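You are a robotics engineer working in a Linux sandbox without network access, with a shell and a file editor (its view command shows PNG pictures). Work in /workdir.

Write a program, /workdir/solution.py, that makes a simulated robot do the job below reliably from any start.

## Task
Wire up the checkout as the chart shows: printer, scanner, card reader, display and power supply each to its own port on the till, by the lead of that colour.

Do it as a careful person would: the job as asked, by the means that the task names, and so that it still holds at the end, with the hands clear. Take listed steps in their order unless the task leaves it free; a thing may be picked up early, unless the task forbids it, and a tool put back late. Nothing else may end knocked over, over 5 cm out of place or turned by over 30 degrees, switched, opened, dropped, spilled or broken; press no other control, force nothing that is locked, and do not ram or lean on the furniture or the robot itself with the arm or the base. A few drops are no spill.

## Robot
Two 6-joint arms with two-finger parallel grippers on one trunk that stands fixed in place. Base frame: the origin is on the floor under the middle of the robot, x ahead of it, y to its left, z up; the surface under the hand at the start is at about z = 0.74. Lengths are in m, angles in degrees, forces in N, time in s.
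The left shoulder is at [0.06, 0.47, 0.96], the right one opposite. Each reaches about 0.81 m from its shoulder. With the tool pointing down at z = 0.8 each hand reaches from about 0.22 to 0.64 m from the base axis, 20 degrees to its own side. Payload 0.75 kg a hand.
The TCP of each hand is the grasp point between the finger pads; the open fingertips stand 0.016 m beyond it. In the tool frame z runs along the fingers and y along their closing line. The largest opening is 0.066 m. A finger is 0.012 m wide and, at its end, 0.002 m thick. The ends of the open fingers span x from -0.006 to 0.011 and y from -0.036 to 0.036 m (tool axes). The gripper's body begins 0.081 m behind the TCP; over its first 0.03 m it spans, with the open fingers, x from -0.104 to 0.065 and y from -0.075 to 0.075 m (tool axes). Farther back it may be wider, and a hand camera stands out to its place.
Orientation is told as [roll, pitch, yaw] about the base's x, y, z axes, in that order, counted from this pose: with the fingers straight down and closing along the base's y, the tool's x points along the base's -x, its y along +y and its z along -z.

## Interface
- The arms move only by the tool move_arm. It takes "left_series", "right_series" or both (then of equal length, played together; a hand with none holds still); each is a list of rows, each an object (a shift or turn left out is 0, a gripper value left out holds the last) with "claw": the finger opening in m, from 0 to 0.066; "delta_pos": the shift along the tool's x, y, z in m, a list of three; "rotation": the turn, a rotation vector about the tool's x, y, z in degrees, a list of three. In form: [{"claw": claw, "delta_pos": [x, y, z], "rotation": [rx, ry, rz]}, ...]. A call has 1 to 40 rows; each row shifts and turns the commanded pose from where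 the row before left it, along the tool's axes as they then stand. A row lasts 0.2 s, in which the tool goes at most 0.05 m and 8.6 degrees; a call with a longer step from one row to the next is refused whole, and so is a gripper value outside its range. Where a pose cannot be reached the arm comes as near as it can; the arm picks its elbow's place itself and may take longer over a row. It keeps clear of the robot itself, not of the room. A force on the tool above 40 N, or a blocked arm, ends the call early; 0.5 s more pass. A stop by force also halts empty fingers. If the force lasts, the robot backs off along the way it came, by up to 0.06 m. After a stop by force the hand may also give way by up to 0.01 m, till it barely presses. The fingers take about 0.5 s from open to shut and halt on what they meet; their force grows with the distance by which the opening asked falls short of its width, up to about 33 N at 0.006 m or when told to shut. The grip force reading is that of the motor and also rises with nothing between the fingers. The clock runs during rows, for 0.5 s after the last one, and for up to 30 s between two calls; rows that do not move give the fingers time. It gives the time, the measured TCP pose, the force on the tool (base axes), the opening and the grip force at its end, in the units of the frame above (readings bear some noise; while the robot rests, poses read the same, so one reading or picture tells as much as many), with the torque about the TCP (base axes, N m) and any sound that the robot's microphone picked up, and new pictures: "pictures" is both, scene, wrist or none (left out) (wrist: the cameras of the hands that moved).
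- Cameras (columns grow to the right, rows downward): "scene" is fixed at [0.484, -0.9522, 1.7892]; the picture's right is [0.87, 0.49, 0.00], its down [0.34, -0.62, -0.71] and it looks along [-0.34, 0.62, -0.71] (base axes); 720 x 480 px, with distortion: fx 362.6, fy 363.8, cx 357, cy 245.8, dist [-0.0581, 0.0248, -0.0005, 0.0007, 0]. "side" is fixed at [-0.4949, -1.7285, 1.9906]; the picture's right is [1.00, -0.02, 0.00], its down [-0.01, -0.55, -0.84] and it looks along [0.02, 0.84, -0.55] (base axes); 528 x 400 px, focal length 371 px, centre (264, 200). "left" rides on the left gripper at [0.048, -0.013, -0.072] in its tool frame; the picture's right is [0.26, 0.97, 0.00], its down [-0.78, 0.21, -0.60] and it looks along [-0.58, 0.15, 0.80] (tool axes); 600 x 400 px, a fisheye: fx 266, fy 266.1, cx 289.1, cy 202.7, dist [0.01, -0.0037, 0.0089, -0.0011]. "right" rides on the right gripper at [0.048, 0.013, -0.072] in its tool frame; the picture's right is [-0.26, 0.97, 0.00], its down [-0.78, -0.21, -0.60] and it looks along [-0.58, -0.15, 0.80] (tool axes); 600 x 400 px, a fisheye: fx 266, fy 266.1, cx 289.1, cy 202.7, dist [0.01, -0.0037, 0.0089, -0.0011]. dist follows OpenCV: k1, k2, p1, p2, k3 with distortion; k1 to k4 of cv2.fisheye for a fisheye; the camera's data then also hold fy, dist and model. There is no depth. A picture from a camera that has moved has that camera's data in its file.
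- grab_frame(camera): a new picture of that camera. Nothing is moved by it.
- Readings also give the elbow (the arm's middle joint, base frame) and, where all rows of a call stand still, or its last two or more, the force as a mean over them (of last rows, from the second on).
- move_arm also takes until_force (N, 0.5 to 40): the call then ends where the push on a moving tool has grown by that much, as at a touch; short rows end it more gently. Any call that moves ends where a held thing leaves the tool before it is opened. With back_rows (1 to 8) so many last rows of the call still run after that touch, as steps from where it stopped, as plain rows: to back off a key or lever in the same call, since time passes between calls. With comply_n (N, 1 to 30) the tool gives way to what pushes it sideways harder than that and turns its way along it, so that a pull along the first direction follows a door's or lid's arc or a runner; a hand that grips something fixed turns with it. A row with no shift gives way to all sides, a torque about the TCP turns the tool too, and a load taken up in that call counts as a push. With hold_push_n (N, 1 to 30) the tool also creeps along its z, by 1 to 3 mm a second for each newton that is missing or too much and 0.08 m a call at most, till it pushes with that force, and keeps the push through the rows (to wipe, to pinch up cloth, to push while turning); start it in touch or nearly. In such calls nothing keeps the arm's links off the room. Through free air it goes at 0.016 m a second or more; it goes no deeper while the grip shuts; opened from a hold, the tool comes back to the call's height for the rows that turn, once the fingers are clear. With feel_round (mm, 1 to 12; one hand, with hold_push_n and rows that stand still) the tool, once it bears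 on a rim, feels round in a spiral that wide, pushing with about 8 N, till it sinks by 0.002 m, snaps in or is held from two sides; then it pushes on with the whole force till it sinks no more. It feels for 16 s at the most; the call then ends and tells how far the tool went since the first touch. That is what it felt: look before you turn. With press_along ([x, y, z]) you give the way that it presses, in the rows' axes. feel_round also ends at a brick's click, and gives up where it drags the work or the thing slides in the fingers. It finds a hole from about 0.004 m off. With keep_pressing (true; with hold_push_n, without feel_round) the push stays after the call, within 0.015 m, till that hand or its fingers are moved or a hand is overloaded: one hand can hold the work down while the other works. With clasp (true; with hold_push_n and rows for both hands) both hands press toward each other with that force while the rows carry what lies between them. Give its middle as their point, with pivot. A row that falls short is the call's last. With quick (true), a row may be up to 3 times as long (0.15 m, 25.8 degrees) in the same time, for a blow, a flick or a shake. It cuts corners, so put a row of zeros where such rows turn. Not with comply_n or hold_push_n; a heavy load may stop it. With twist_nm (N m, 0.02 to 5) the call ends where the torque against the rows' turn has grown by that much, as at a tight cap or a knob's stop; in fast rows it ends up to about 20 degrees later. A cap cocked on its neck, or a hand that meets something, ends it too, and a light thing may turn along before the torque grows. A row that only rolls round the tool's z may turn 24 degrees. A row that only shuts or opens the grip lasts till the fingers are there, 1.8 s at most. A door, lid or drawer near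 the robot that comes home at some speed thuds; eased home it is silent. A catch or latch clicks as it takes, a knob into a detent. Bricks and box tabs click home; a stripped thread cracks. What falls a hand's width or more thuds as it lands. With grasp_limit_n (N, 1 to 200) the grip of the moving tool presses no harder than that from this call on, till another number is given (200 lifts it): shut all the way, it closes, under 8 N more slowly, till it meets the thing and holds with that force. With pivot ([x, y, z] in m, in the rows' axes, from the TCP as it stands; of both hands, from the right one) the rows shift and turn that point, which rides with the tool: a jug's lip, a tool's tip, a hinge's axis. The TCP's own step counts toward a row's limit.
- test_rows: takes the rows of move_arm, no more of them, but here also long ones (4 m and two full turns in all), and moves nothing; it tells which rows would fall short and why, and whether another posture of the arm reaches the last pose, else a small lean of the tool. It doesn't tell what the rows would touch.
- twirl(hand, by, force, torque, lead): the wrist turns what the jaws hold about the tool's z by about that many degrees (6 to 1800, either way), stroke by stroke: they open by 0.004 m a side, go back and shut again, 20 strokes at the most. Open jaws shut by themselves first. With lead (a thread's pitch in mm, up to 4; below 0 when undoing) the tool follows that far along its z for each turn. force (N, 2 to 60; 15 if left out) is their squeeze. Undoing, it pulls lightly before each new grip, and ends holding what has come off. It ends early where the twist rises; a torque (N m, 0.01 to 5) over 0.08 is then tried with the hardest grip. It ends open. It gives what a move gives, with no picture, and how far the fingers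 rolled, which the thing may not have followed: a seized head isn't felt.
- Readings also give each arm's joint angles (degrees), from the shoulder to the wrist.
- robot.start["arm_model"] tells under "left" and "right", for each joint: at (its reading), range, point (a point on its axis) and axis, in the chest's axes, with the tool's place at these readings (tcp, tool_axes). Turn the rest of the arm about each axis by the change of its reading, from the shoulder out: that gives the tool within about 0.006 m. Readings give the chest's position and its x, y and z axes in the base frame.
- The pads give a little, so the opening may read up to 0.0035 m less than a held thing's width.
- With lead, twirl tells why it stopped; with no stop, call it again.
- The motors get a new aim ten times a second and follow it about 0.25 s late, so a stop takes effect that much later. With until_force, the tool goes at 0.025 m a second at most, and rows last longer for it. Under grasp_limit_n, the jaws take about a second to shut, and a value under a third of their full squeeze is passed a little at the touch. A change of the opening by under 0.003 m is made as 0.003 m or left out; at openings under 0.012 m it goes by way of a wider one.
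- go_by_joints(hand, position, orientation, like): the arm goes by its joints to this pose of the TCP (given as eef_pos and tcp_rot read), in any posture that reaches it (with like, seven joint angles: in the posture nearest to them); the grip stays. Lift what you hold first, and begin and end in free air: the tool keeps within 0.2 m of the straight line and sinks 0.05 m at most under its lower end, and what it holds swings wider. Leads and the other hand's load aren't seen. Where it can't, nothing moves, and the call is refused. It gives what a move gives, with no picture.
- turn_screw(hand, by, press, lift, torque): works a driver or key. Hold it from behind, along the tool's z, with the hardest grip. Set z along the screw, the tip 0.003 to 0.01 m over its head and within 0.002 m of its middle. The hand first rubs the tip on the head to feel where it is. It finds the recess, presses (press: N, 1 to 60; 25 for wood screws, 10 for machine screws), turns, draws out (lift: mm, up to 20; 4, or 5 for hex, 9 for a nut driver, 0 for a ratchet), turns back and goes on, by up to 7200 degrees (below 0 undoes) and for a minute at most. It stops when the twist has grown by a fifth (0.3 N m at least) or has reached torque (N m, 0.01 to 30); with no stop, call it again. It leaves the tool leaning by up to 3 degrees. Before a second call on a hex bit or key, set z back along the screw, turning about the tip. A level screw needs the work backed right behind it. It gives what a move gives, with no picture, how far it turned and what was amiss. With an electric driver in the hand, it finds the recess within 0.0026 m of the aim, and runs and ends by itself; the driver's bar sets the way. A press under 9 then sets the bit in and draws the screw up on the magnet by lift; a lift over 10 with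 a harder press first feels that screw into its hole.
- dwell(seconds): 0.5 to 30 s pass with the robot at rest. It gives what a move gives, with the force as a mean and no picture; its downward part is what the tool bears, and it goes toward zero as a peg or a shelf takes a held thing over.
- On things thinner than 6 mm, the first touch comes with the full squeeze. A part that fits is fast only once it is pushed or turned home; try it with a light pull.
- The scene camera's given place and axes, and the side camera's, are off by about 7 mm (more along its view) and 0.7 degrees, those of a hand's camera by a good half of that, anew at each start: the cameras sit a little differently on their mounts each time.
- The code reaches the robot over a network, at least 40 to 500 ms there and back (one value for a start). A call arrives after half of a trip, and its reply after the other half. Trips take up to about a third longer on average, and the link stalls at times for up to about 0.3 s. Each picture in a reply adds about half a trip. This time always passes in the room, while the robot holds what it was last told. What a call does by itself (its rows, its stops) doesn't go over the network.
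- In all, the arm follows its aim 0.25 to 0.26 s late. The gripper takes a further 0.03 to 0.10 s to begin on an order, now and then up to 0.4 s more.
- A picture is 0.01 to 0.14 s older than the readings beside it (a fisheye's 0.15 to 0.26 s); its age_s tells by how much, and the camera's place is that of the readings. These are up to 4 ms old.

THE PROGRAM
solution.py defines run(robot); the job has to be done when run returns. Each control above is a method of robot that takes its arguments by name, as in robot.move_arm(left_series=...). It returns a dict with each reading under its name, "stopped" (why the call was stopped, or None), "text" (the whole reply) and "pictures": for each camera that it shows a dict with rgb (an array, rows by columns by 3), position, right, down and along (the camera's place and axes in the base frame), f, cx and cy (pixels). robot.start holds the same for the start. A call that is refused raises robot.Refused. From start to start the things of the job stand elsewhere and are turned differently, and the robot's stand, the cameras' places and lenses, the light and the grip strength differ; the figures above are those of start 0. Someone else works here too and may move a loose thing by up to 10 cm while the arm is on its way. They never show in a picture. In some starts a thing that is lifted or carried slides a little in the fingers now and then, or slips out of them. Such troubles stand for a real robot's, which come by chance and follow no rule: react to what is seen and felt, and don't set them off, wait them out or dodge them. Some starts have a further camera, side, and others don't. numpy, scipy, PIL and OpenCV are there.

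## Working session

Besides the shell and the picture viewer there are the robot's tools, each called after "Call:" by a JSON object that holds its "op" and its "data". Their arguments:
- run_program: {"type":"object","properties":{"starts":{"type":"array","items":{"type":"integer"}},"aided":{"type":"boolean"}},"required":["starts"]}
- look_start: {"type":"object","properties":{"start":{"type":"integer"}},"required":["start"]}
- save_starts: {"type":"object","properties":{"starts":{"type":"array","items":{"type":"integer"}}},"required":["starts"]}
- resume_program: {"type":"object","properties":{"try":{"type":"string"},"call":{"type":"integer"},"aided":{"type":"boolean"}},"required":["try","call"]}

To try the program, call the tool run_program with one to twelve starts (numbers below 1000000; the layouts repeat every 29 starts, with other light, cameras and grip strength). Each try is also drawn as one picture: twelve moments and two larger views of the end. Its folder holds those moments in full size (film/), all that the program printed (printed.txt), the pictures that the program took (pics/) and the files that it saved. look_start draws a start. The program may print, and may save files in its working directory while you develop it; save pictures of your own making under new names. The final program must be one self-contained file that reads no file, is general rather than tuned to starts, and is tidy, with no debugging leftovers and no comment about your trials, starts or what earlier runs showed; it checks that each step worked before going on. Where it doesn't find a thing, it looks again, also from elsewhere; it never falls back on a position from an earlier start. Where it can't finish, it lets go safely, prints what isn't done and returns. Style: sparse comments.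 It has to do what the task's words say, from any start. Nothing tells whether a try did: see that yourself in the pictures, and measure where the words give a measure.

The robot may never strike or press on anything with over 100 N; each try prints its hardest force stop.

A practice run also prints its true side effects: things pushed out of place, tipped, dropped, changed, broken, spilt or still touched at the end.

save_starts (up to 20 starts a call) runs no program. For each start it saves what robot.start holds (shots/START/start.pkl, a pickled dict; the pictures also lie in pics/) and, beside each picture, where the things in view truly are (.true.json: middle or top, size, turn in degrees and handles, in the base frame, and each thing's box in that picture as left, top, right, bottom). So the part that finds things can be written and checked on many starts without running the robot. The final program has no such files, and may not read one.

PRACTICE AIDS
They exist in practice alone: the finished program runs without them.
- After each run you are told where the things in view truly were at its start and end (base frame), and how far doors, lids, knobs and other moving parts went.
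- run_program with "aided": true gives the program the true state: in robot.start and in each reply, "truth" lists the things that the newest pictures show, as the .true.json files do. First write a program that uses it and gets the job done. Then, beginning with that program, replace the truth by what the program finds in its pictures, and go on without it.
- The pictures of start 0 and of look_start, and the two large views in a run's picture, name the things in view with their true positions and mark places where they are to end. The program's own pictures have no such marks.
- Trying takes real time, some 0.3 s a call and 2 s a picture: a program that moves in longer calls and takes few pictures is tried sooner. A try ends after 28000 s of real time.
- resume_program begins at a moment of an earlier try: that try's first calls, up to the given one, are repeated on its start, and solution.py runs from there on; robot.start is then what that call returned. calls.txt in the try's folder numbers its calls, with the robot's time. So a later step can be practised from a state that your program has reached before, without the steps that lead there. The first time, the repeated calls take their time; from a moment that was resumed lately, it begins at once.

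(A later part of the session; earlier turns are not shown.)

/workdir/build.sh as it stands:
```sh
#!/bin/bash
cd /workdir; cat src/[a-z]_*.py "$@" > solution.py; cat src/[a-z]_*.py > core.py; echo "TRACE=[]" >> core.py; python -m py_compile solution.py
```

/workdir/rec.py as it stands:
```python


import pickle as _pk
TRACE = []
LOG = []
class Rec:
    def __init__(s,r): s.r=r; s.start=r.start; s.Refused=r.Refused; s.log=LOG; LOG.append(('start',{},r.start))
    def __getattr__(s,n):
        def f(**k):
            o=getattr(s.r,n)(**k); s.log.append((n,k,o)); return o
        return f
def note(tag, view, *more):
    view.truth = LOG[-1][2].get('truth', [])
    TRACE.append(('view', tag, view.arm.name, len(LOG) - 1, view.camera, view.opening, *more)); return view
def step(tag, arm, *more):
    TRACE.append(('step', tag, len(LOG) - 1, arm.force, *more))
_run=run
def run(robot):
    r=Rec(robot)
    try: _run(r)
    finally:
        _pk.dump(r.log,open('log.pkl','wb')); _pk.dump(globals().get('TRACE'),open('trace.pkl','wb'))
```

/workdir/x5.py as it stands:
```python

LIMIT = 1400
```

View /workdir/v/a.png

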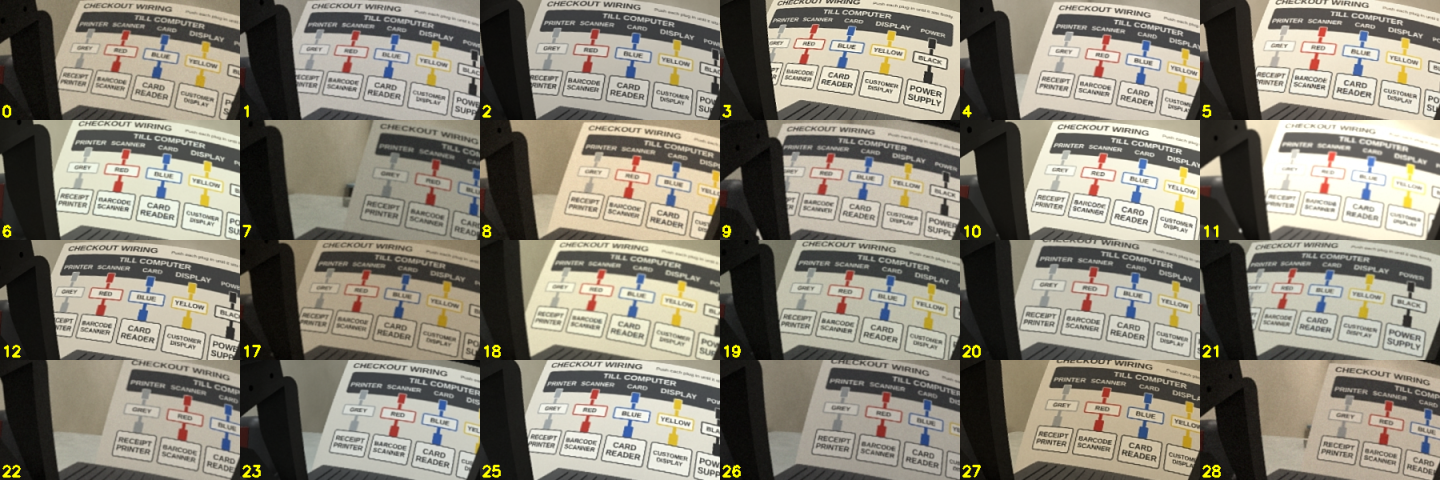

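Call:
{"op": "run_program", "data": {"starts": [158,159,160,161,162,163,164,165,166,167,168,169]}}

```text
start 158: the program ran to its end; ended at 2070 s after 1290 calls; force stops 0; side effects: none; picture: runs/023_start158/film.png
truly, at the start (base frame, m): grey lead middle [0.427, -0.081, 0.742]; grey plug middle [0.399, -0.194, 0.745], turned 149.0 degrees; grey plug middle [0.434, -0.215, 0.745], turned 149.0 degrees; red lead middle [0.284, 0.372, 0.742]; red plug middle [0.324, 0.503, 0.745], turned -26.0 degrees; red plug middle [0.36, 0.485, 0.745], turned -26.0 degrees; blue lead middle [0.289, -0.152, 0.743]; blue plug middle [0.307, -0.015, 0.746], turned -16.0 degrees; blue plug middle [0.345, -0.026, 0.746], turned -16.0 degrees; yellow lead middle [0.333, 0.279, 0.742]; yellow plug middle [0.277, 0.154, 0.745], turned 164.0 degrees; yellow plug middle [0.315, 0.143, 0.745], turned 164.0 degrees; black lead middle [0.466, 0.075, 0.742]; black plug middle [0.422, 0.198, 0.746], turned 23.0 degrees; black plug middle [0.458, 0.214, 0.746], turned 23.0 degrees
truly, at the end (base frame, m): grey lead middle [0.434, 0.295, 0.767]; grey plug middle [0.479, 0.18, 0.78], turned -89.0 degrees; grey plug middle [0.479, 0.435, 0.78], turned -89.0 degrees; red lead middle [0.366, 0.273, 0.752]; red plug middle [0.478, 0.284, 0.779], turned -87.0 degrees; red plug middle [0.361, 0.299, 0.748], turned 167.0 degrees; blue lead middle [0.354, -0.004, 0.758]; blue plug middle [0.481, 0.09, 0.78], turned -90.0 degrees; blue plug middle [0.481, -0.095, 0.78], turned -90.0 degrees; yellow lead middle [0.39, -0.095, 0.78]; yellow plug middle [0.479, 0.045, 0.78], turned -89.0 degrees; yellow plug middle [0.479, -0.2, 0.78], turned -90.0 degrees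; black lead middle [0.438, -0.152, 0.76]; black plug middle [0.48, -0.001, 0.78], turned -89.0 degrees; black plug middle [0.479, -0.295, 0.78], turned -90.0 degrees
Setback with the red lead: the fingers do not hold the red lead as they should.
Setback with the red lead: the red plug has shifted in the fingers.
Not done: the red lead is not plugged into the till.

start 159: the program ran to its end; ended at 1062 s after 684 calls; force stops 0; side effects: none; picture: runs/023_start159/film.png
truly, at the start (base frame, m): grey lead middle [0.31, -0.154, 0.746]; grey plug middle [0.281, -0.291, 0.745], turned 169.0 degrees; grey plug middle [0.33, -0.285, 0.746], turned 173.0 degrees; red lead middle [0.441, 0.336, 0.742]; red plug middle [0.426, 0.472, 0.745], turned -3.0 degrees; red plug middle [0.465, 0.47, 0.745], turned -4.0 degrees; blue lead middle [0.312, -0.176, 0.743]; blue plug middle [0.248, -0.06, 0.746], turned 12.0 degrees; blue plug middle [0.291, -0.035, 0.746], turned 11.0 degrees; yellow lead middle [0.339, 0.2, 0.742]; yellow plug middle [0.268, 0.082, 0.745], turned 154.0 degrees; yellow plug middle [0.306, 0.069, 0.745], turned 153.0 degrees; black lead middle [0.37, -0.041, 0.744]; black plug middle [0.402, 0.09, 0.746], turned -21.0 degrees; black plug middle [0.441, 0.078, 0.746], turned -20.0 degrees
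truly, at the end (base frame, m): grey lead middle [0.362, 0.256, 0.759]; grey plug middle [0.479, 0.13, 0.78], turned -90.0 degrees; grey plug middle [0.48, 0.385, 0.78], turned -90.0 degrees; red lead middle [0.444, 0.143, 0.758]; red plug middle [0.479, 0.234, 0.78], turned -88.0 degrees; red plug middle [0.479, 0.084, 0.78], turned -89.0 degrees; blue lead middle [0.356, -0.054, 0.758]; blue plug middle [0.481, 0.039, 0.78], turned -90.0 degrees; blue plug middle [0.481, -0.145, 0.78], turned -91.0 degrees; yellow lead middle [0.383, -0.128, 0.765]; yellow plug middle [0.479, -0.006, 0.78], turned -89.0 degrees; yellow plug middle [0.479, -0.25, 0.78], turned -90.0 degrees; black lead middle [0.381, -0.199, 0.771]; black plug middle [0.478, -0.345, 0.78], turned -92.0 degrees; black plug middle [0.478, -0.051, 0.78], turned -88.0 degrees
Setback with the blue lead: the blue lead does not lie as it was seen.
Setback with the grey lead: the fingers do not hold the grey lead as they should.

start 160: the program ran to its end; ended at 1044 s after 754 calls; force stops 0; side effects: none; picture: runs/023_start160/film.png
truly, at the start (base frame, m): grey lead middle [0.459, -0.137, 0.744]; grey plug middle [0.408, -0.256, 0.745], turned 152.0 degrees; grey plug middle [0.443, -0.275, 0.745], turned 152.0 degrees; red lead middle [0.438, 0.262, 0.742]; red plug middle [0.422, 0.398, 0.745], turned -2.0 degrees; red plug middle [0.462, 0.397, 0.745], turned -2.0 degrees; blue lead middle [0.25, -0.036, 0.743]; blue plug middle [0.248, 0.102, 0.746], turned -7.0 degrees; blue plug middle [0.288, 0.097, 0.746], turned -7.0 degrees; yellow lead middle [0.307, 0.337, 0.742]; yellow plug middle [0.307, 0.2, 0.745], turned -171.0 degrees; yellow plug middle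 [0.347, 0.206, 0.745], turned -171.0 degrees; black lead middle [0.423, -0.052, 0.743]; black plug middle [0.413, 0.084, 0.746], turned -4.0 degrees; black plug middle [0.453, 0.081, 0.746], turned -4.0 degrees
truly, at the end (base frame, m): grey lead middle [0.445, 0.24, 0.759]; grey plug middle [0.478, 0.13, 0.78], turned -89.0 degrees; grey plug middle [0.48, 0.385, 0.78], turned -89.0 degrees; red lead middle [0.438, 0.119, 0.761]; red plug middle [0.479, 0.234, 0.78], turned -88.0 degrees; red plug middle [0.479, 0.085, 0.78], turned -90.0 degrees; blue lead middle [0.353, -0.053, 0.758]; blue plug middle [0.481, 0.04, 0.78], turned -90.0 degrees; blue plug middle [0.481, -0.145, 0.78], turned -91.0 degrees; yellow lead middle [0.381, -0.131, 0.773]; yellow plug middle [0.479, -0.006, 0.78], turned -89.0 degrees; yellow plug middle [0.479, -0.25, 0.78], turned -90.0 degrees; black lead middle [0.39, -0.197, 0.77]; black plug middle [0.48, -0.345, 0.78], turned -90.0 degrees; black plug middle [0.479, -0.051, 0.78], turned -89.0 degrees

start 161: the program ran to its end; ended at 943 s after 656 calls; force stops 0; side effects: none; picture: runs/023_start161/film.png
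truly, at the start (base frame, m): grey lead middle [0.415, -0.33, 0.742]; grey plug middle [0.391, -0.465, 0.745], turned 179.0 degrees; grey plug middle [0.431, -0.466, 0.745], turned 179.0 degrees; red lead middle [0.281, 0.152, 0.742]; red plug middle [0.334, 0.277, 0.745], turned -31.0 degrees; red plug middle [0.368, 0.257, 0.745], turned -31.0 degrees; blue lead middle [0.329, -0.274, 0.743]; blue plug middle [0.247, -0.162, 0.746], turned 28.0 degrees; blue plug middle [0.283, -0.143, 0.746], turned 28.0 degrees; yellow lead middle [0.357, 0.13, 0.745]; yellow plug middle [0.261, 0.035, 0.745], turned 152.0 degrees; yellow plug middle [0.296, 0.016, 0.745], turned 152.0 degrees; black lead middle [0.39, -0.038, 0.743]; black plug middle [0.343, 0.09, 0.746], turned 12.0 degrees; black plug middle [0.382, 0.098, 0.746], turned 12.0 degrees
truly, at the end (base frame, m): grey lead middle [0.338, 0.206, 0.77]; grey plug middle [0.429, 0.335, 0.78], turned -89.0 degrees; grey plug middle [0.429, 0.08, 0.781], turned -92.0 degrees; red lead middle [0.316, 0.106, 0.761]; red plug middle [0.429, 0.035, 0.78], turned -90.0 degrees; red plug middle [0.429, 0.185, 0.78], turned -90.0 degrees; blue lead middle [0.356, -0.174, 0.762]; blue plug middle [0.431, -0.195, 0.78], turned -90.0 degrees; blue plug middle [0.431, -0.01, 0.78], turned -90.0 degrees; yellow lead middle [0.381, -0.207, 0.773]; yellow plug middle [0.429, -0.3, 0.78], turned -90.0 degrees; yellow plug middle [0.429, -0.056, 0.78], turned -87.0 degrees; black lead middle [0.395, -0.255, 0.765]; black plug middle [0.428, -0.1, 0.78], turned -90.0 degrees; black plug middle [0.43, -0.395, 0.78], turned -90.0 degrees

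start 162: the program ran to its end; ended at 1932 s after 1336 calls; force stops 0; side effects: none; picture: runs/023_start162/film.png
truly, at the start (base frame, m): grey lead middle [0.442, -0.139, 0.743]; grey plug middle [0.449, -0.275, 0.745], turned -169.0 degrees; grey plug middle [0.488, -0.267, 0.745], turned -168.0 degrees; red lead middle [0.504, 0.427, 0.742]; red plug middle [0.441, 0.541, 0.745], turned 34.0 degrees; red plug middle [0.474, 0.563, 0.745], turned 34.0 degrees; blue lead middle [0.396, -0.056, 0.743]; blue plug middle [0.354, 0.076, 0.746], turned 10.0 degrees; blue plug middle [0.393, 0.083, 0.746], turned 9.0 degrees; yellow lead middle [0.429, 0.368, 0.742]; yellow plug middle [0.369, 0.245, 0.745], turned 162.0 degrees; yellow plug middle [0.407, 0.233, 0.745], turned 162.0 degrees; black lead middle [0.504, 0.107, 0.742]; black plug middle [0.463, 0.235, 0.746], turned 14.0 degrees; black plug middle [0.502, 0.245, 0.746], turned 14.0 degrees
truly, at the end (base frame, m): grey lead middle [0.413, 0.356, 0.758]; grey plug middle [0.53, 0.23, 0.78], turned -90.0 degrees; grey plug middle [0.529, 0.484, 0.78], turned -89.0 degrees; red lead middle [0.433, 0.236, 0.76]; red plug middle [0.529, 0.185, 0.78], turned -91.0 degrees; red plug middle [0.53, 0.335, 0.78], turned -89.0 degrees; blue lead middle [0.427, 0.0, 0.758]; blue plug middle [0.53, -0.045, 0.78], turned -90.0 degrees; blue plug middle [0.524, 0.128, 0.759], turned -41.0 degrees; yellow lead middle [0.438, -0.031, 0.779]; yellow plug middle [0.529, 0.095, 0.78], turned -90.0 degrees; yellow plug middle [0.529, -0.15, 0.78], turned -92.0 degrees; black lead middle [0.5, -0.107, 0.759]; black plug middle [0.529, -0.245, 0.78], turned -90.0 degrees; black plug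 middle [0.53, 0.05, 0.78], turned -90.0 degrees
Setback with the blue lead: the fingers do not get down beside the blue lead.
Setback with the blue lead: the fingers do not get down beside the blue lead.
Setback with the blue lead: the fingers do not get down beside the blue lead.
Not done: the blue lead is not plugged into the till.

start 163: the program ran to its end; ended at 1269 s after 841 calls; force stops 0; side effects: none; picture: runs/023_start163/film.png
truly, at the start (base frame, m): grey lead middle [0.368, -0.115, 0.742]; grey plug middle [0.404, -0.247, 0.745], turned -156.0 degrees; grey plug middle [0.441, -0.231, 0.745], turned -156.0 degrees; red lead middle [0.372, 0.271, 0.742]; red plug middle [0.348, 0.408, 0.745], turned -6.0 degrees; red plug middle [0.388, 0.403, 0.745], turned -6.0 degrees; blue lead middle [0.344, -0.227, 0.743]; blue plug middle [0.284, -0.103, 0.746], turned 18.0 degrees; blue plug middle [0.322, -0.091, 0.746], turned 18.0 degrees; yellow lead middle [0.265, 0.337, 0.742]; yellow plug middle [0.299, 0.205, 0.745], turned -157.0 degrees; yellow plug middle [0.336, 0.221, 0.745], turned -157.0 degrees; black lead middle [0.411, -0.064, 0.742]; black plug middle [0.392, 0.073, 0.746], turned -22.0 degrees; black plug middle [0.43, 0.058, 0.746], turned -22.0 degrees
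truly, at the end (base frame, m): grey lead middle [0.423, 0.221, 0.762]; grey plug middle [0.48, 0.385, 0.78], turned -89.0 degrees; grey plug middle [0.478, 0.13, 0.78], turned -90.0 degrees; red lead middle [0.411, 0.108, 0.762]; red plug middle [0.479, 0.085, 0.78], turned -90.0 degrees; red plug middle [0.479, 0.234, 0.78], turned -88.0 degrees; blue lead middle [0.354, -0.05, 0.756]; blue plug middle [0.481, 0.04, 0.78], turned -89.0 degrees; blue plug middle [0.481, -0.145, 0.78], turned -92.0 degrees; yellow lead middle [0.428, -0.16, 0.763]; yellow plug middle [0.479, -0.005, 0.78], turned -89.0 degrees; yellow plug middle [0.479, -0.25, 0.78], turned -90.0 degrees; black lead middle [0.452, -0.219, 0.758]; black plug middle [0.479, -0.345, 0.78], turned -90.0 degrees; black plug middle [0.479, -0.05, 0.78], turned -89.0 degrees
Setback with the yellow lead: the fingers do not hold the yellow lead as they should.
Setback with the yellow lead: the fingers do not hold the yellow lead as they should.

start 164: the program ran to its end; ended at 949 s after 646 calls; force stops 0; side effects: none; picture: runs/023_start164/film.png
truly, at the start (base frame, m): grey lead middle [0.387, -0.216, 0.743]; grey plug middle [0.366, -0.354, 0.745], turned -168.0 degrees; grey plug middle [0.405, -0.346, 0.745], turned -168.0 degrees; red lead middle [0.408, 0.245, 0.742]; red plug middle [0.419, 0.383, 0.745], turned -18.0 degrees; red plug middle [0.457, 0.37, 0.745], turned -18.0 degrees; blue lead middle [0.283, -0.26, 0.743]; blue plug middle [0.325, -0.128, 0.746], turned -26.0 degrees; blue plug middle [0.361, -0.145, 0.746], turned -26.0 degrees; yellow lead middle [0.296, 0.268, 0.742]; yellow plug middle [0.316, 0.133, 0.745], turned -163.0 degrees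; yellow plug middle [0.354, 0.145, 0.745], turned -163.0 degrees; black lead middle [0.416, -0.022, 0.743]; black plug middle [0.418, 0.115, 0.746], turned -9.0 degrees; black plug middle [0.458, 0.108, 0.746], turned -9.0 degrees; wiring chart middle [0.752, 0.048, 0.873], turned -88.0 degrees
truly, at the end (base frame, m): grey lead middle [0.382, 0.257, 0.762]; grey plug middle [0.479, 0.384, 0.78], turned -87.0 degrees; grey plug middle [0.479, 0.13, 0.78], turned -90.0 degrees; red lead middle [0.403, 0.109, 0.762]; red plug middle [0.479, 0.085, 0.78], turned -90.0 degrees; red plug middle [0.479, 0.234, 0.78], turned -86.0 degrees; blue lead middle [0.354, -0.053, 0.757]; blue plug middle [0.481, 0.04, 0.78], turned -89.0 degrees; blue plug middle [0.481, -0.145, 0.78], turned -90.0 degrees; yellow lead middle [0.386, -0.129, 0.765]; yellow plug middle [0.479, -0.005, 0.78], turned -90.0 degrees; yellow plug middle [0.479, -0.25, 0.78], turned -90.0 degrees; black lead middle [0.445, -0.213, 0.758]; black plug middle [0.48, -0.345, 0.779], turned -90.0 degrees; black plug middle [0.48, -0.05, 0.78], turned -90.0 degrees

start 165: the program ran to its end; ended at 818 s after 595 calls; force stops 0; side effects: none; picture: runs/023_start165/film.png
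truly, at the start (base frame, m): grey lead middle [0.261, -0.196, 0.742]; grey plug middle [0.304, -0.326, 0.745], turned -153.0 degrees; grey plug middle [0.339, -0.308, 0.745], turned -153.0 degrees; red lead middle [0.451, 0.305, 0.742]; red plug middle [0.391, 0.423, 0.745], turned 26.0 degrees; red plug middle [0.426, 0.441, 0.745], turned 26.0 degrees; blue lead middle [0.34, -0.178, 0.743]; blue plug middle [0.315, -0.042, 0.746], turned 2.0 degrees; blue plug middle [0.355, -0.041, 0.746], turned 2.0 degrees; yellow lead middle [0.26, 0.259, 0.742]; yellow plug middle [0.253, 0.123, 0.745], turned -175.0 degrees; yellow plug middle [0.293, 0.126, 0.745], turned -175.0 degrees; black lead middle [0.45, -0.064, 0.742]; black plug middle [0.387, 0.054, 0.746], turned 26.0 degrees; black plug middle [0.423, 0.071, 0.746], turned 26.0 degrees
truly, at the end (base frame, m): grey lead middle [0.428, 0.241, 0.761]; grey plug middle [0.479, 0.13, 0.78], turned -90.0 degrees; grey plug middle [0.479, 0.385, 0.78], turned -90.0 degrees; red lead middle [0.436, 0.123, 0.758]; red plug middle [0.479, 0.235, 0.78], turned -89.0 degrees; red plug middle [0.479, 0.085, 0.78], turned -90.0 degrees; blue lead middle [0.353, -0.054, 0.758]; blue plug middle [0.48, 0.04, 0.78], turned -89.0 degrees; blue plug middle [0.481, -0.145, 0.78], turned -90.0 degrees; yellow lead middle [0.397, -0.162, 0.777]; yellow plug middle [0.479, -0.006, 0.78], turned -88.0 degrees; yellow plug middle [0.479, -0.25, 0.78], turned -89.0 degrees; black lead middle [0.412, -0.198, 0.769]; black plug middle [0.479, -0.345, 0.78], turned -91.0 degrees; black plug middle [0.48, -0.05, 0.78], turned -89.0 degrees

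start 166: the program ran to its end; ended at 913 s after 644 calls; force stops 0; side effects: none; picture: runs/023_start166/film.png
truly, at the start (base frame, m): grey lead middle [0.338, -0.185, 0.746]; grey plug middle [0.293, -0.312, 0.745], turned 169.0 degrees; grey plug middle [0.332, -0.32, 0.745], turned 169.0 degrees; red lead middle [0.393, 0.316, 0.742]; red plug middle [0.404, 0.452, 0.745], turned -13.0 degrees; red plug middle [0.443, 0.443, 0.745], turned -13.0 degrees; blue lead middle [0.353, -0.205, 0.743]; blue plug middle [0.311, -0.074, 0.746], turned 10.0 degrees; blue plug middle [0.35, -0.067, 0.746], turned 10.0 degrees; yellow lead middle [0.33, 0.328, 0.742]; yellow plug middle [0.304, 0.194, 0.745], turned 178.0 degrees; yellow plug middle [0.344, 0.192, 0.745], turned 178.0 degrees; black lead middle [0.432, -0.027, 0.743]; black plug middle [0.424, 0.109, 0.746], turned -5.0 degrees; black plug middle [0.464, 0.106, 0.746], turned -5.0 degrees
truly, at the end (base frame, m): grey lead middle [0.387, 0.257, 0.767]; grey plug middle [0.479, 0.385, 0.78], turned -89.0 degrees; grey plug middle [0.479, 0.13, 0.78], turned -90.0 degrees; red lead middle [0.457, 0.15, 0.757]; red plug middle [0.479, 0.085, 0.781], turned -90.0 degrees; red plug middle [0.479, 0.235, 0.781], turned -89.0 degrees; blue lead middle [0.354, -0.055, 0.757]; blue plug middle [0.481, 0.04, 0.78], turned -90.0 degrees; blue plug middle [0.481, -0.145, 0.78], turned -90.0 degrees; yellow lead middle [0.381, -0.129, 0.771]; yellow plug middle [0.479, -0.005, 0.78], turned -90.0 degrees; yellow plug middle [0.479, -0.25, 0.78], turned -90.0 degrees; black lead middle [0.393, -0.2, 0.773]; black plug middle [0.48, -0.345, 0.78], turned -90.0 degrees; black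 plug middle [0.478, -0.051, 0.78], turned -89.0 degrees

start 167: the program ran to its end; ended at 1950 s after 1109 calls; force stops 4, the hardest at 45 N; side effects: none; picture: runs/023_start167/film.png
truly, at the start (base frame, m): grey lead middle [0.378, -0.147, 0.742]; grey plug middle [0.392, -0.283, 0.745], turned -166.0 degrees; grey plug middle [0.431, -0.273, 0.745], turned -166.0 degrees; red lead middle [0.438, 0.191, 0.745]; red plug middle [0.425, 0.328, 0.745], turned -7.0 degrees; red plug middle [0.465, 0.323, 0.745], turned -7.0 degrees; blue lead middle [0.449, -0.15, 0.743]; blue plug middle [0.417, -0.015, 0.746], turned 5.0 degrees; blue plug middle [0.457, -0.011, 0.746], turned 5.0 degrees; yellow lead middle [0.358, 0.225, 0.742]; yellow plug middle [0.295, 0.103, 0.745], turned 161.0 degrees; yellow plug middle [0.333, 0.091, 0.745], turned 161.0 degrees; black lead middle [0.452, 0.015, 0.744]; black plug middle [0.394, 0.133, 0.746], turned 27.0 degrees; black plug middle [0.43, 0.151, 0.746], turned 27.0 degrees
truly, at the end (base frame, m): grey lead middle [0.425, 0.219, 0.762]; grey plug middle [0.479, 0.385, 0.78], turned -90.0 degrees; grey plug middle [0.478, 0.13, 0.781], turned -89.0 degrees; red lead middle [0.437, 0.115, 0.759]; red plug middle [0.479, 0.233, 0.779], turned -86.0 degrees; red plug middle [0.479, 0.085, 0.78], turned -90.0 degrees; blue lead middle [0.362, -0.08, 0.754]; blue plug middle [0.481, 0.04, 0.78], turned -90.0 degrees; blue plug middle [0.481, -0.145, 0.78], turned -90.0 degrees; yellow lead middle [0.388, -0.129, 0.76]; yellow plug middle [0.479, -0.005, 0.78], turned -89.0 degrees; yellow plug middle [0.479, -0.25, 0.78], turned -91.0 degrees; black lead middle [0.452, -0.203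, 0.759]; black plug middle [0.48, -0.345, 0.78], turned -90.0 degrees; black plug middle [0.478, -0.051, 0.78], turned -87.0 degrees
Setback with the blue lead: the lead is caught.
Setback with the blue lead: stopped in row 5 (right hand): the force on the tool passed its limit at 45 N (the readings are from after the stop); the commanded pose is now the measured one.
Setback with the blue lead: the fingers do not hold the blue lead as they should.
Setback with the red lead: the red plug does not go in.
Setback with the blue lead: the fingers do not hold the blue lead as they should.

start 168: the program ran to its end; ended at 1027 s after 717 calls; force stops 0; side effects: none; picture: runs/023_start168/film.png
truly, at the start (base frame, m): grey lead middle [0.421, -0.278, 0.742]; grey plug middle [0.437, -0.413, 0.745], turned -165.0 degrees; grey plug middle [0.476, -0.403, 0.745], turned -165.0 degrees; red lead middle [0.428, 0.183, 0.742]; red plug middle [0.407, 0.298, 0.745], turned 26.0 degrees; red plug middle [0.443, 0.315, 0.745], turned 26.0 degrees; blue lead middle [0.308, -0.227, 0.743]; blue plug middle [0.328, -0.09, 0.746], turned -16.0 degrees; blue plug middle [0.366, -0.101, 0.746], turned -16.0 degrees; yellow lead middle [0.293, 0.29, 0.742]; yellow plug middle [0.265, 0.157, 0.745], turned 177.0 degrees; yellow plug middle [0.305, 0.154, 0.745], turned 177.0 degrees; black lead middle [0.435, -0.056, 0.742]; black plug middle [0.407, 0.077, 0.746], turned 3.0 degrees; black plug middle [0.447, 0.08, 0.746], turned 3.0 degrees
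truly, at the end (base frame, m): grey lead middle [0.43, 0.237, 0.765]; grey plug middle [0.479, 0.13, 0.78], turned -89.0 degrees; grey plug middle [0.479, 0.385, 0.78], turned -89.0 degrees; red lead middle [0.421, 0.126, 0.777]; red plug middle [0.479, 0.235, 0.78], turned -90.0 degrees; red plug middle [0.479, 0.085, 0.78], turned -91.0 degrees; blue lead middle [0.354, -0.053, 0.757]; blue plug middle [0.481, 0.04, 0.78], turned -88.0 degrees; blue plug middle [0.481, -0.145, 0.78], turned -91.0 degrees; yellow lead middle [0.415, -0.164, 0.765]; yellow plug middle [0.478, -0.006, 0.78], turned -87.0 degrees; yellow plug middle [0.479, -0.25, 0.779], turned -89.0 degrees; black lead middle [0.447, -0.208, 0.757]; black plug middle [0.48, -0.345, 0.78], turned -89.0 degrees; black plug middle [0.478, -0.05, 0.78], turned -89.0 degrees

start 169: the program ran to its end; ended at 1268 s after 843 calls; force stops 0; side effects: none; picture: runs/023_start169/film.png
truly, at the start (base frame, m): grey lead middle [0.25, -0.098, 0.742]; grey plug middle [0.279, -0.231, 0.745], turned -159.0 degrees; grey plug middle [0.316, -0.217, 0.745], turned -158.0 degrees; red lead middle [0.547, 0.59, 0.744]; red plug middle [0.439, 0.595, 0.745], turned 16.0 degrees; red plug middle [0.478, 0.606, 0.745], turned 16.0 degrees; blue lead middle [0.302, -0.03, 0.743]; blue plug middle [0.277, 0.107, 0.746], turned 2.0 degrees; blue plug middle [0.318, 0.108, 0.746], turned 2.0 degrees; yellow lead middle [0.317, 0.3, 0.742]; yellow plug middle [0.222, 0.202, 0.745], turned 145.0 degrees; yellow plug middle [0.255, 0.179, 0.745], turned 145.0 degrees; black lead middle [0.402, 0.126, 0.743]; black plug middle [0.383, 0.261, 0.746], turned -1.0 degrees; black plug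 middle [0.423, 0.26, 0.746], turned -1.0 degrees; wiring chart middle [0.707, 0.062, 0.873], turned -93.0 degrees
truly, at the end (base frame, m): grey lead middle [0.388, 0.32, 0.76]; grey plug middle [0.429, 0.484, 0.78], turned -87.0 degrees; grey plug middle [0.429, 0.23, 0.781], turned -90.0 degrees; red lead middle [0.401, 0.208, 0.772]; red plug middle [0.427, 0.187, 0.781], turned -96.0 degrees; red plug middle [0.429, 0.335, 0.78], turned -89.0 degrees; blue lead middle [0.304, 0.047, 0.757]; blue plug middle [0.431, 0.14, 0.78], turned -89.0 degrees; blue plug middle [0.431, -0.045, 0.78], turned -91.0 degrees; yellow lead middle [0.329, -0.031, 0.775]; yellow plug middle [0.429, 0.094, 0.78], turned -89.0 degrees; yellow plug middle [0.429, -0.15, 0.78], turned -90.0 degrees; black lead middle [0.391, -0.101, 0.76]; black plug middle [0.43, 0.05, 0.78], turned -89.0 degrees; black plug middle [0.43, -0.245, 0.78], turned -90.0 degrees
Setback with the grey lead: the grey plug has shifted in the fingers.
```

```bash
cd /workdir; cp solution.py sol_023.py; cp -r src src_v11; ls runs/023_start158 | head; ls runs/023_start158/pics | wc -l; ls runs/023_start158/pics | head -5;  ls runs/023_start158/pics | tail -3; sed -n '500,506p' runs/023_start158/calls.txt | cut -c1-250; grep -c . runs/023_start158/calls.txt; df -h . | tail -1; python -c "
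import cv2,numpy as np
a,b=[cv2.imread(f'runs/023_start{s}/film.png') for s in (158,162)]; print(a.shape); h=a.shape[0]
cv2.imwrite('v/a.png',np.vstack([a[int(h*.55):],b[int(h*.55):]]))"
```

```text
calls.txt
film
film.png
pics
printed.txt
solution.py
482
000_left.json
000_left.png
000_right.json
000_right.png
000_scene.json
995_left.png
997_left.json
997_left.png
500 750.4 s move_arm
501 751.5 s move_arm
502 752.6 s move_arm
503 753.7 s move_arm
504 754.8 s move_arm
505 755.9 s move_arm
506 757.0 s move_arm
1290
/dev/vda        252G   19G   63G  24% /
(1000, 1280, 3)
```

View /workdir/v/a.png

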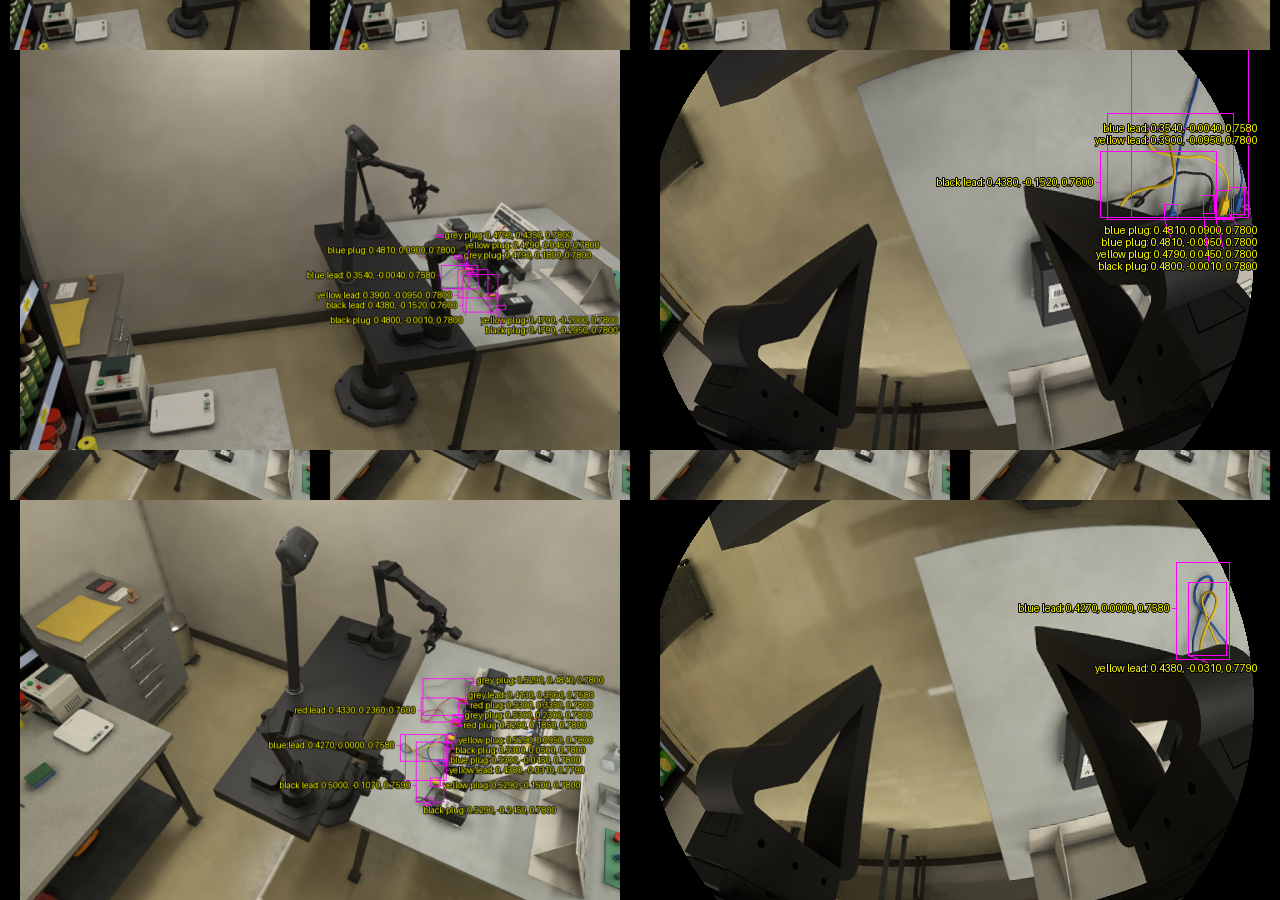

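```bash
cd /workdir && echo -e "\nLIMIT = 1700" > x5.py && ./build.sh x5.py rec.py && cat > pm.py <<'EOF'
"""montage of a run's own pictures: dir from to step cols scale"""
import sys,glob,cv2,numpy as np,os
d,a,b,st,cols,sc=sys.argv[1],*map(int,sys.argv[2:6]),float(sys.argv[6])
fs=sorted((int(os.path.basename(f).split('_')[0]),f) for f in glob.glob(d+'/pics/*.png'))
fs=[f for f in fs if a<=f[0]<=b][::st]; ims=[]
for n,f in fs:
    im=cv2.resize(cv2.imread(f)[::-1,::-1],None,fx=sc,fy=sc,interpolation=cv2.INTER_AREA); cv2.putText(im,str(n),(2,14),0,.5,(0,255,255),1); ims.append(im)
print(len(ims)); ims+=[0*ims[0]]*(-len(ims)%cols)
cv2.imwrite('v/a.png',np.vstack([np.hstack(ims[i:i+cols]) for i in range(0,len(ims),cols)]))
EOF
python pm.py runs/023_start158 520 760 2 6 0.5
```

```text
17
```

View /workdir/v/a.png

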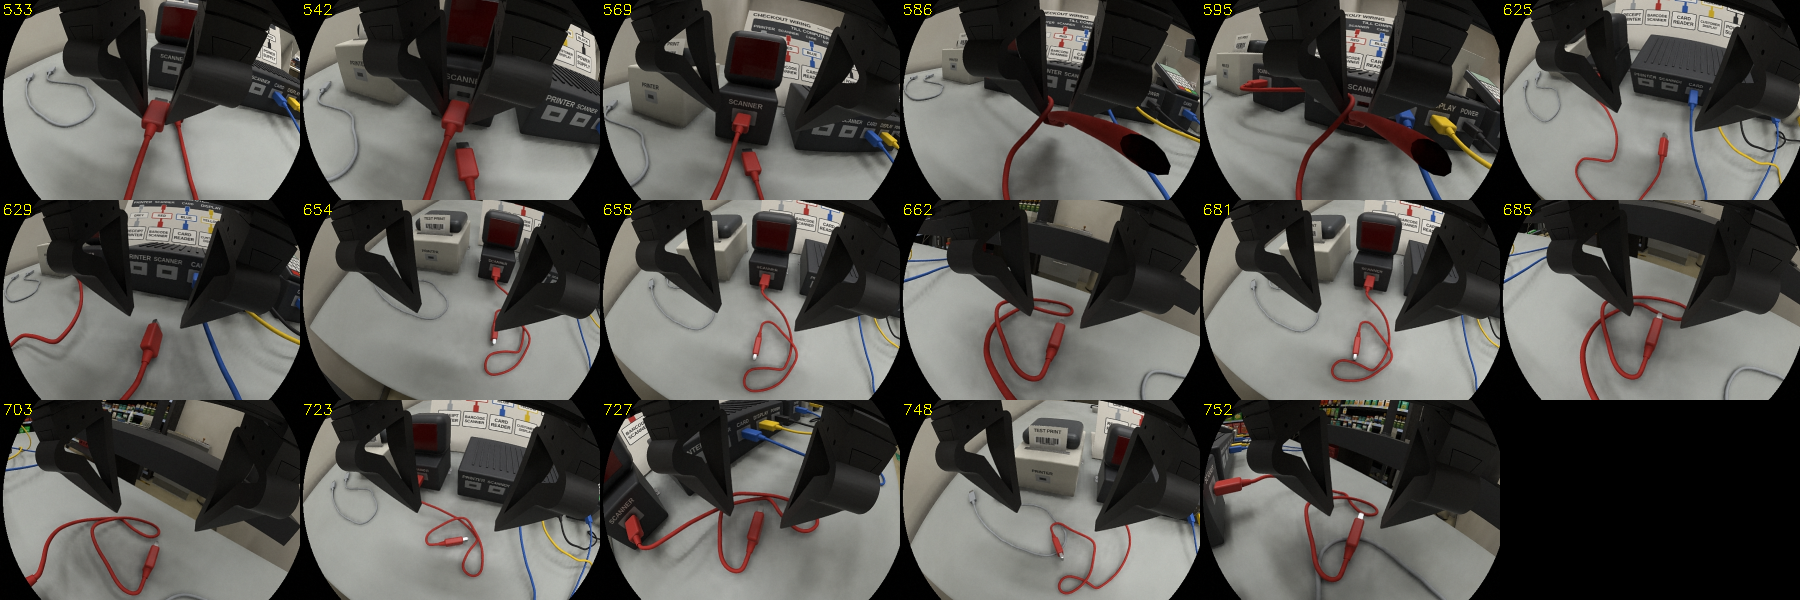

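Call:
{"op": "run_program", "data": {"starts": [158,162,167], "aided": true}}

```text
start 158: the program ran to its end; ended at 1624 s after 1091 calls; force stops 0; side effects: none; picture: runs/024_start158/film.png
truly, at the start (base frame, m): grey lead middle [0.427, -0.081, 0.742]; grey plug middle [0.399, -0.194, 0.745], turned 149.0 degrees; grey plug middle [0.434, -0.215, 0.745], turned 149.0 degrees; red lead middle [0.284, 0.372, 0.742]; red plug middle [0.324, 0.503, 0.745], turned -26.0 degrees; red plug middle [0.36, 0.485, 0.745], turned -26.0 degrees; blue lead middle [0.289, -0.152, 0.743]; blue plug middle [0.307, -0.015, 0.746], turned -16.0 degrees; blue plug middle [0.345, -0.026, 0.746], turned -16.0 degrees; yellow lead middle [0.333, 0.279, 0.742]; yellow plug middle [0.277, 0.154, 0.745], turned 164.0 degrees; yellow plug middle [0.315, 0.143, 0.745], turned 164.0 degrees; black lead middle [0.466, 0.075, 0.742]; black plug middle [0.422, 0.198, 0.746], turned 23.0 degrees; black plug middle [0.458, 0.214, 0.746], turned 23.0 degrees
truly, at the end (base frame, m): grey lead middle [0.366, 0.323, 0.759]; grey plug middle [0.479, 0.435, 0.781], turned 90.0 degrees; grey plug middle [0.479, 0.18, 0.78], turned 89.0 degrees; red lead middle [0.388, 0.251, 0.776]; red plug middle [0.479, 0.135, 0.78], turned -91.0 degrees; red plug middle [0.478, 0.283, 0.78], turned -85.0 degrees; blue lead middle [0.353, -0.003, 0.758]; blue plug middle [0.481, 0.09, 0.78], turned -89.0 degrees; blue plug middle [0.481, -0.095, 0.78], turned -91.0 degrees; yellow lead middle [0.403, -0.112, 0.77]; yellow plug middle [0.479, 0.044, 0.78], turned -89.0 degrees; yellow plug middle [0.479, -0.2, 0.78], turned -90.0 degrees; black lead middle [0.439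, -0.152, 0.759]; black plug middle [0.478, -0.001, 0.78], turned -88.0 degrees; black plug middle [0.479, -0.295, 0.779], turned -90.0 degrees
Setback with the grey lead: the grey plug cannot be taken as it lies.
Setback with the grey lead: a place is out of the left hand's reach.
Setback with the grey lead: the grey plug cannot be taken as it lies.
Setback with the grey lead: the lead is caught.

start 162: the program ran to its end; ended at 1878 s after 1233 calls; force stops 0; side effects: none; picture: runs/024_start162/film.png
truly, at the start (base frame, m): grey lead middle [0.442, -0.139, 0.743]; grey plug middle [0.449, -0.275, 0.745], turned -169.0 degrees; grey plug middle [0.488, -0.267, 0.745], turned -168.0 degrees; red lead middle [0.504, 0.427, 0.742]; red plug middle [0.441, 0.541, 0.745], turned 34.0 degrees; red plug middle [0.474, 0.563, 0.745], turned 34.0 degrees; blue lead middle [0.396, -0.056, 0.743]; blue plug middle [0.354, 0.076, 0.746], turned 10.0 degrees; blue plug middle [0.393, 0.083, 0.746], turned 9.0 degrees; yellow lead middle [0.429, 0.368, 0.742]; yellow plug middle [0.369, 0.245, 0.745], turned 162.0 degrees; yellow plug middle [0.407, 0.233, 0.745], turned 162.0 degrees; black lead middle [0.504, 0.107, 0.742]; black plug middle [0.463, 0.235, 0.746], turned 14.0 degrees; black plug middle [0.502, 0.245, 0.746], turned 14.0 degrees
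truly, at the end (base frame, m): grey lead middle [0.413, 0.357, 0.758]; grey plug middle [0.53, 0.23, 0.78], turned -90.0 degrees; grey plug middle [0.53, 0.485, 0.78], turned -90.0 degrees; red lead middle [0.449, 0.22, 0.76]; red plug middle [0.528, 0.185, 0.78], turned -90.0 degrees; red plug middle [0.529, 0.334, 0.78], turned -87.0 degrees; blue lead middle [0.39, -0.011, 0.757]; blue plug middle [0.53, -0.045, 0.78], turned 88.0 degrees; blue plug middle [0.399, 0.038, 0.753], turned -83.0 degrees; yellow lead middle [0.438, -0.006, 0.765]; yellow plug middle [0.528, 0.093, 0.779], turned -85.0 degrees; yellow plug middle [0.528, -0.148, 0.78], turned -96.0 degrees; black lead middle [0.49, -0.112, 0.76]; black plug middle [0.529, -0.245, 0.78], turned -90.0 degrees; black plug middle [0.53, 0.05, 0.78], turned -90.0 degrees
Setback with the blue lead: the blue lead does not lie as it was seen.
Setback with the blue lead: the lead is caught.
Setback with the blue lead: the lead is caught.
Setback with the blue lead: the lead is caught.
Setback with the blue lead: the blue lead does not lie as it was seen.
Setback with the blue lead: the fingers do not hold the blue lead as they should.
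Not done: the blue lead is not plugged into the till.

start 167: the program ran to its end; ended at 1466 s after 825 calls; force stops 0; side effects: none; picture: runs/024_start167/film.png
truly, at the start (base frame, m): grey lead middle [0.378, -0.147, 0.742]; grey plug middle [0.392, -0.283, 0.745], turned -166.0 degrees; grey plug middle [0.431, -0.273, 0.745], turned -166.0 degrees; red lead middle [0.438, 0.191, 0.745]; red plug middle [0.425, 0.328, 0.745], turned -7.0 degrees; red plug middle [0.465, 0.323, 0.745], turned -7.0 degrees; blue lead middle [0.449, -0.15, 0.743]; blue plug middle [0.417, -0.015, 0.746], turned 5.0 degrees; blue plug middle [0.457, -0.011, 0.746], turned 5.0 degrees; yellow lead middle [0.358, 0.225, 0.742]; yellow plug middle [0.295, 0.103, 0.745], turned 161.0 degrees; yellow plug middle [0.333, 0.091, 0.745], turned 161.0 degrees; black lead middle [0.452, 0.015, 0.744]; black plug middle [0.394, 0.133, 0.746], turned 27.0 degrees; black plug middle [0.43, 0.151, 0.746], turned 27.0 degrees
truly, at the end (base frame, m): grey lead middle [0.436, 0.221, 0.76]; grey plug middle [0.479, 0.13, 0.78], turned -90.0 degrees; grey plug middle [0.479, 0.385, 0.78], turned -89.0 degrees; red lead middle [0.442, 0.114, 0.759]; red plug middle [0.478, 0.233, 0.78], turned -85.0 degrees; red plug middle [0.479, 0.085, 0.78], turned -90.0 degrees; blue lead middle [0.356, -0.063, 0.754]; blue plug middle [0.481, 0.04, 0.78], turned -90.0 degrees; blue plug middle [0.481, -0.144, 0.78], turned -92.0 degrees; yellow lead middle [0.385, -0.129, 0.767]; yellow plug middle [0.479, -0.005, 0.78], turned -89.0 degrees; yellow plug middle [0.479, -0.25, 0.781], turned -90.0 degrees; black lead middle [0.393, -0.173, 0.772]; black plug middle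 [0.479, -0.345, 0.78], turned -90.0 degrees; black plug middle [0.478, -0.05, 0.779], turned -90.0 degrees
Setback with the blue lead: the fingers do not hold the blue lead as they should.
Setback with the blue lead: the lead is caught.
Setback with the blue lead: stopped in row 3 (right hand): the held thing left the tool; the commanded pose is now the measured one.
Setback with the blue lead: the lead is caught.
Setback with the blue lead: the lead is caught.
Setback with the red lead: the red plug has shifted in the fingers.
```

```bash
cd /workdir && python tr.py - runs/024_start158 runs/024_start167 | cut -c1-1200; python tr.py v runs/024_start162 | cut -c1-170
```

```text
===== runs/024_start158 [489.   91.4 736.8] [6] | #56 haul0 o-2.0 | #97 6 OK | #135 rel9 | #159 9 OK | #212 7 OK | #261 4 OK | #303 5 OK | #356 8 OK | #403 1 OK | #447 3 OK | #498 rel0 cannot | #510 rel0 r-11 a place is out of the left hand's reach | #525 rel0 cannot | #539 haul0 o-2.2 | #583 haul0 o-2.1 | #630 haul0 | #673 haul0 | #721 haul0 o-2.1 | #768 haul0 | #814 haul0 o-2.1 | #861 2 OK | #923 tug0 o-2.0 | #946 tug0 | #975 tug0 o-2.2 CAUGHT | #1006 0 OK 
===== runs/024_start167 [490.2  40.2 737.3] [6] | #58 haul0 | #97 rel6 ('back',) | #118 6 OK | #164 rel9 | #183 9 OK | #233 7 o0.6 grip | #248 7 OK | #301 rel4 ('back',) CAUGHT | #328 4 ('back',) slipped | #345 4 ('back',) CAUGHT | #369 tug4 o-2.0 | #396 tug4 o-2.0 CAUGHT | #421 4 ('back',) OK | #462 5 OK | #514 8 OK | #563 1 shifted | #589 1 OK | #628 rel3 | #647 3 OK | #688 0 OK | #734 2 OK 

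===== runs/024_start162 [538.4 138.7 737.3] [6] 
#54 haul0 l-24,0 1.3 (-109,-177,-19)->[-175.  540.]-27 
#93 6 l-25,-17 0.3 (-47,120,104) >l-25,-17 0.3 (-47,119,104) OK 
#132 rel9 l-12,1 -0.1 (-77,-1,99)->[-139.2 -119.5]30 >l-12,1 -0.1 (-78,-1,99) 
#155 9 r-20,0 0.7 (-141,-49,73) >r-20,0 0.7 (-140,-49,72) OK 
#201 rel7 l-25,-1 -0.1 (-196,-52,-104)->[-121.3 -207.7]-60 >l-25,1 -0.1 (-197,-54,-106) ('back',) 
#230 7 r-20,0 0.6 (-117,-227,-79) >r-20,0 0.6 (-116,-229,-79) OK 
#278 4 l-25,0 1.0 (-277,-45,162) moved 
#297 haul4 r0,0 1.5 (-227,-137,154)->[ -85.  -332.1]-155 o-2.2 
#344 tug4 r-12,0 1.1 (-208,-218,179)->[-179.5 -119.2]60 ('higher', 1.1) o-3.3 CAUGHT 
#390 tug4 r0,0 1.3 (-214,-210,169)->[-196.4 -122.1]-30 ('higher', 1.9) o-2.5 CAUGHT 
#444 tug4 r-12,0 1.4 (-199,-183,-10)->[-179.2 -119.5]30 o-2.9 
#495 haul4 r0,0 1.0 (-221,-197,-178)->[ -85.  -322.6]-155 ('higher', 1.5) o-2.9 
#535 tug4 r-12,0 1.5 (-209,-285,128)->[-179.5 -149.2]60 o-2.2 
#562 tug4 l0,0 1.8 (-188,-167,68)->[-137.9  -86.4]60 o-2.2 
#588 tug4 l0,0 1.5 (-151,-78,72)->[-80.  -25.8]90 
#613 tug4 l0,0 2.0 (-92,-18,69)->[-177.9 -116.4]60 
#637 5 l-25,0 1.0 (-180,91,-107) >l-25,0 1.0 (-181,90,-108) ('back',) OK 
#684 rel8 l-25,-3 -0.0 (-87,75,27)->[-142.3 -121.3]30 >l-25,1 -0.0 (-87,75,27) 
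#705 tug8 r0,0 1.0 (-188,-140,50)->[-117.9 -213.6]-60 
#731 8 r-25,6 0.7 (-94,-278,-90) >r-25,0 0.9 (-93,-280,-83) ('back',) OK 
#774 1 l-20,-10 0.5 (-78,436,124) >l-20,-10 0.5 (-78,435,124) OK 
#825 3 l-20,-10 0.6 (-86,291,113) >l-20,-6 0.7 (-87,291,113) x#866 OK 
#912 0 l-15,0 0.8 (-162,301,-86) >l-15,0 0.8 (-160,294,-88) OK 
#955 2 l-25,0 0.9 (-186,257,-65) >l-25,0 0.9 (-185,256,-67) OK 
#1023 tug4 r0,0 1.3 (-91,-224,-52)->[-160.  -154.2]-90 o-3.3 CAUGHT 
#1065 rel4 r-25,0,T -0.1 (-103,-175,171)->[-118.7 -242.3]120 moved 
#1089 rel4 r-12,7 -0.5 (-63,-273,-105)->[-159.5 -240.8]-60 >r-25,-1,a8 -0.4 (-60,-274,-87) o-2.8 ('back',) 
#1115 4 l-30,9 0.6 (-135,-246,-107) >l-40,11 0.0 (-138,-255,-101) o3.1 grip 
#1132 4 l-25,17 0.6 (-129,-245,-103) >r-12,-6,a-8 -0.4 (-131,-251,-101r-32) REL o-2.8 
```

```bash
cd /workdir && python pm.py runs/023_start162 170 640 3 6 0.5
```

```text
22
```

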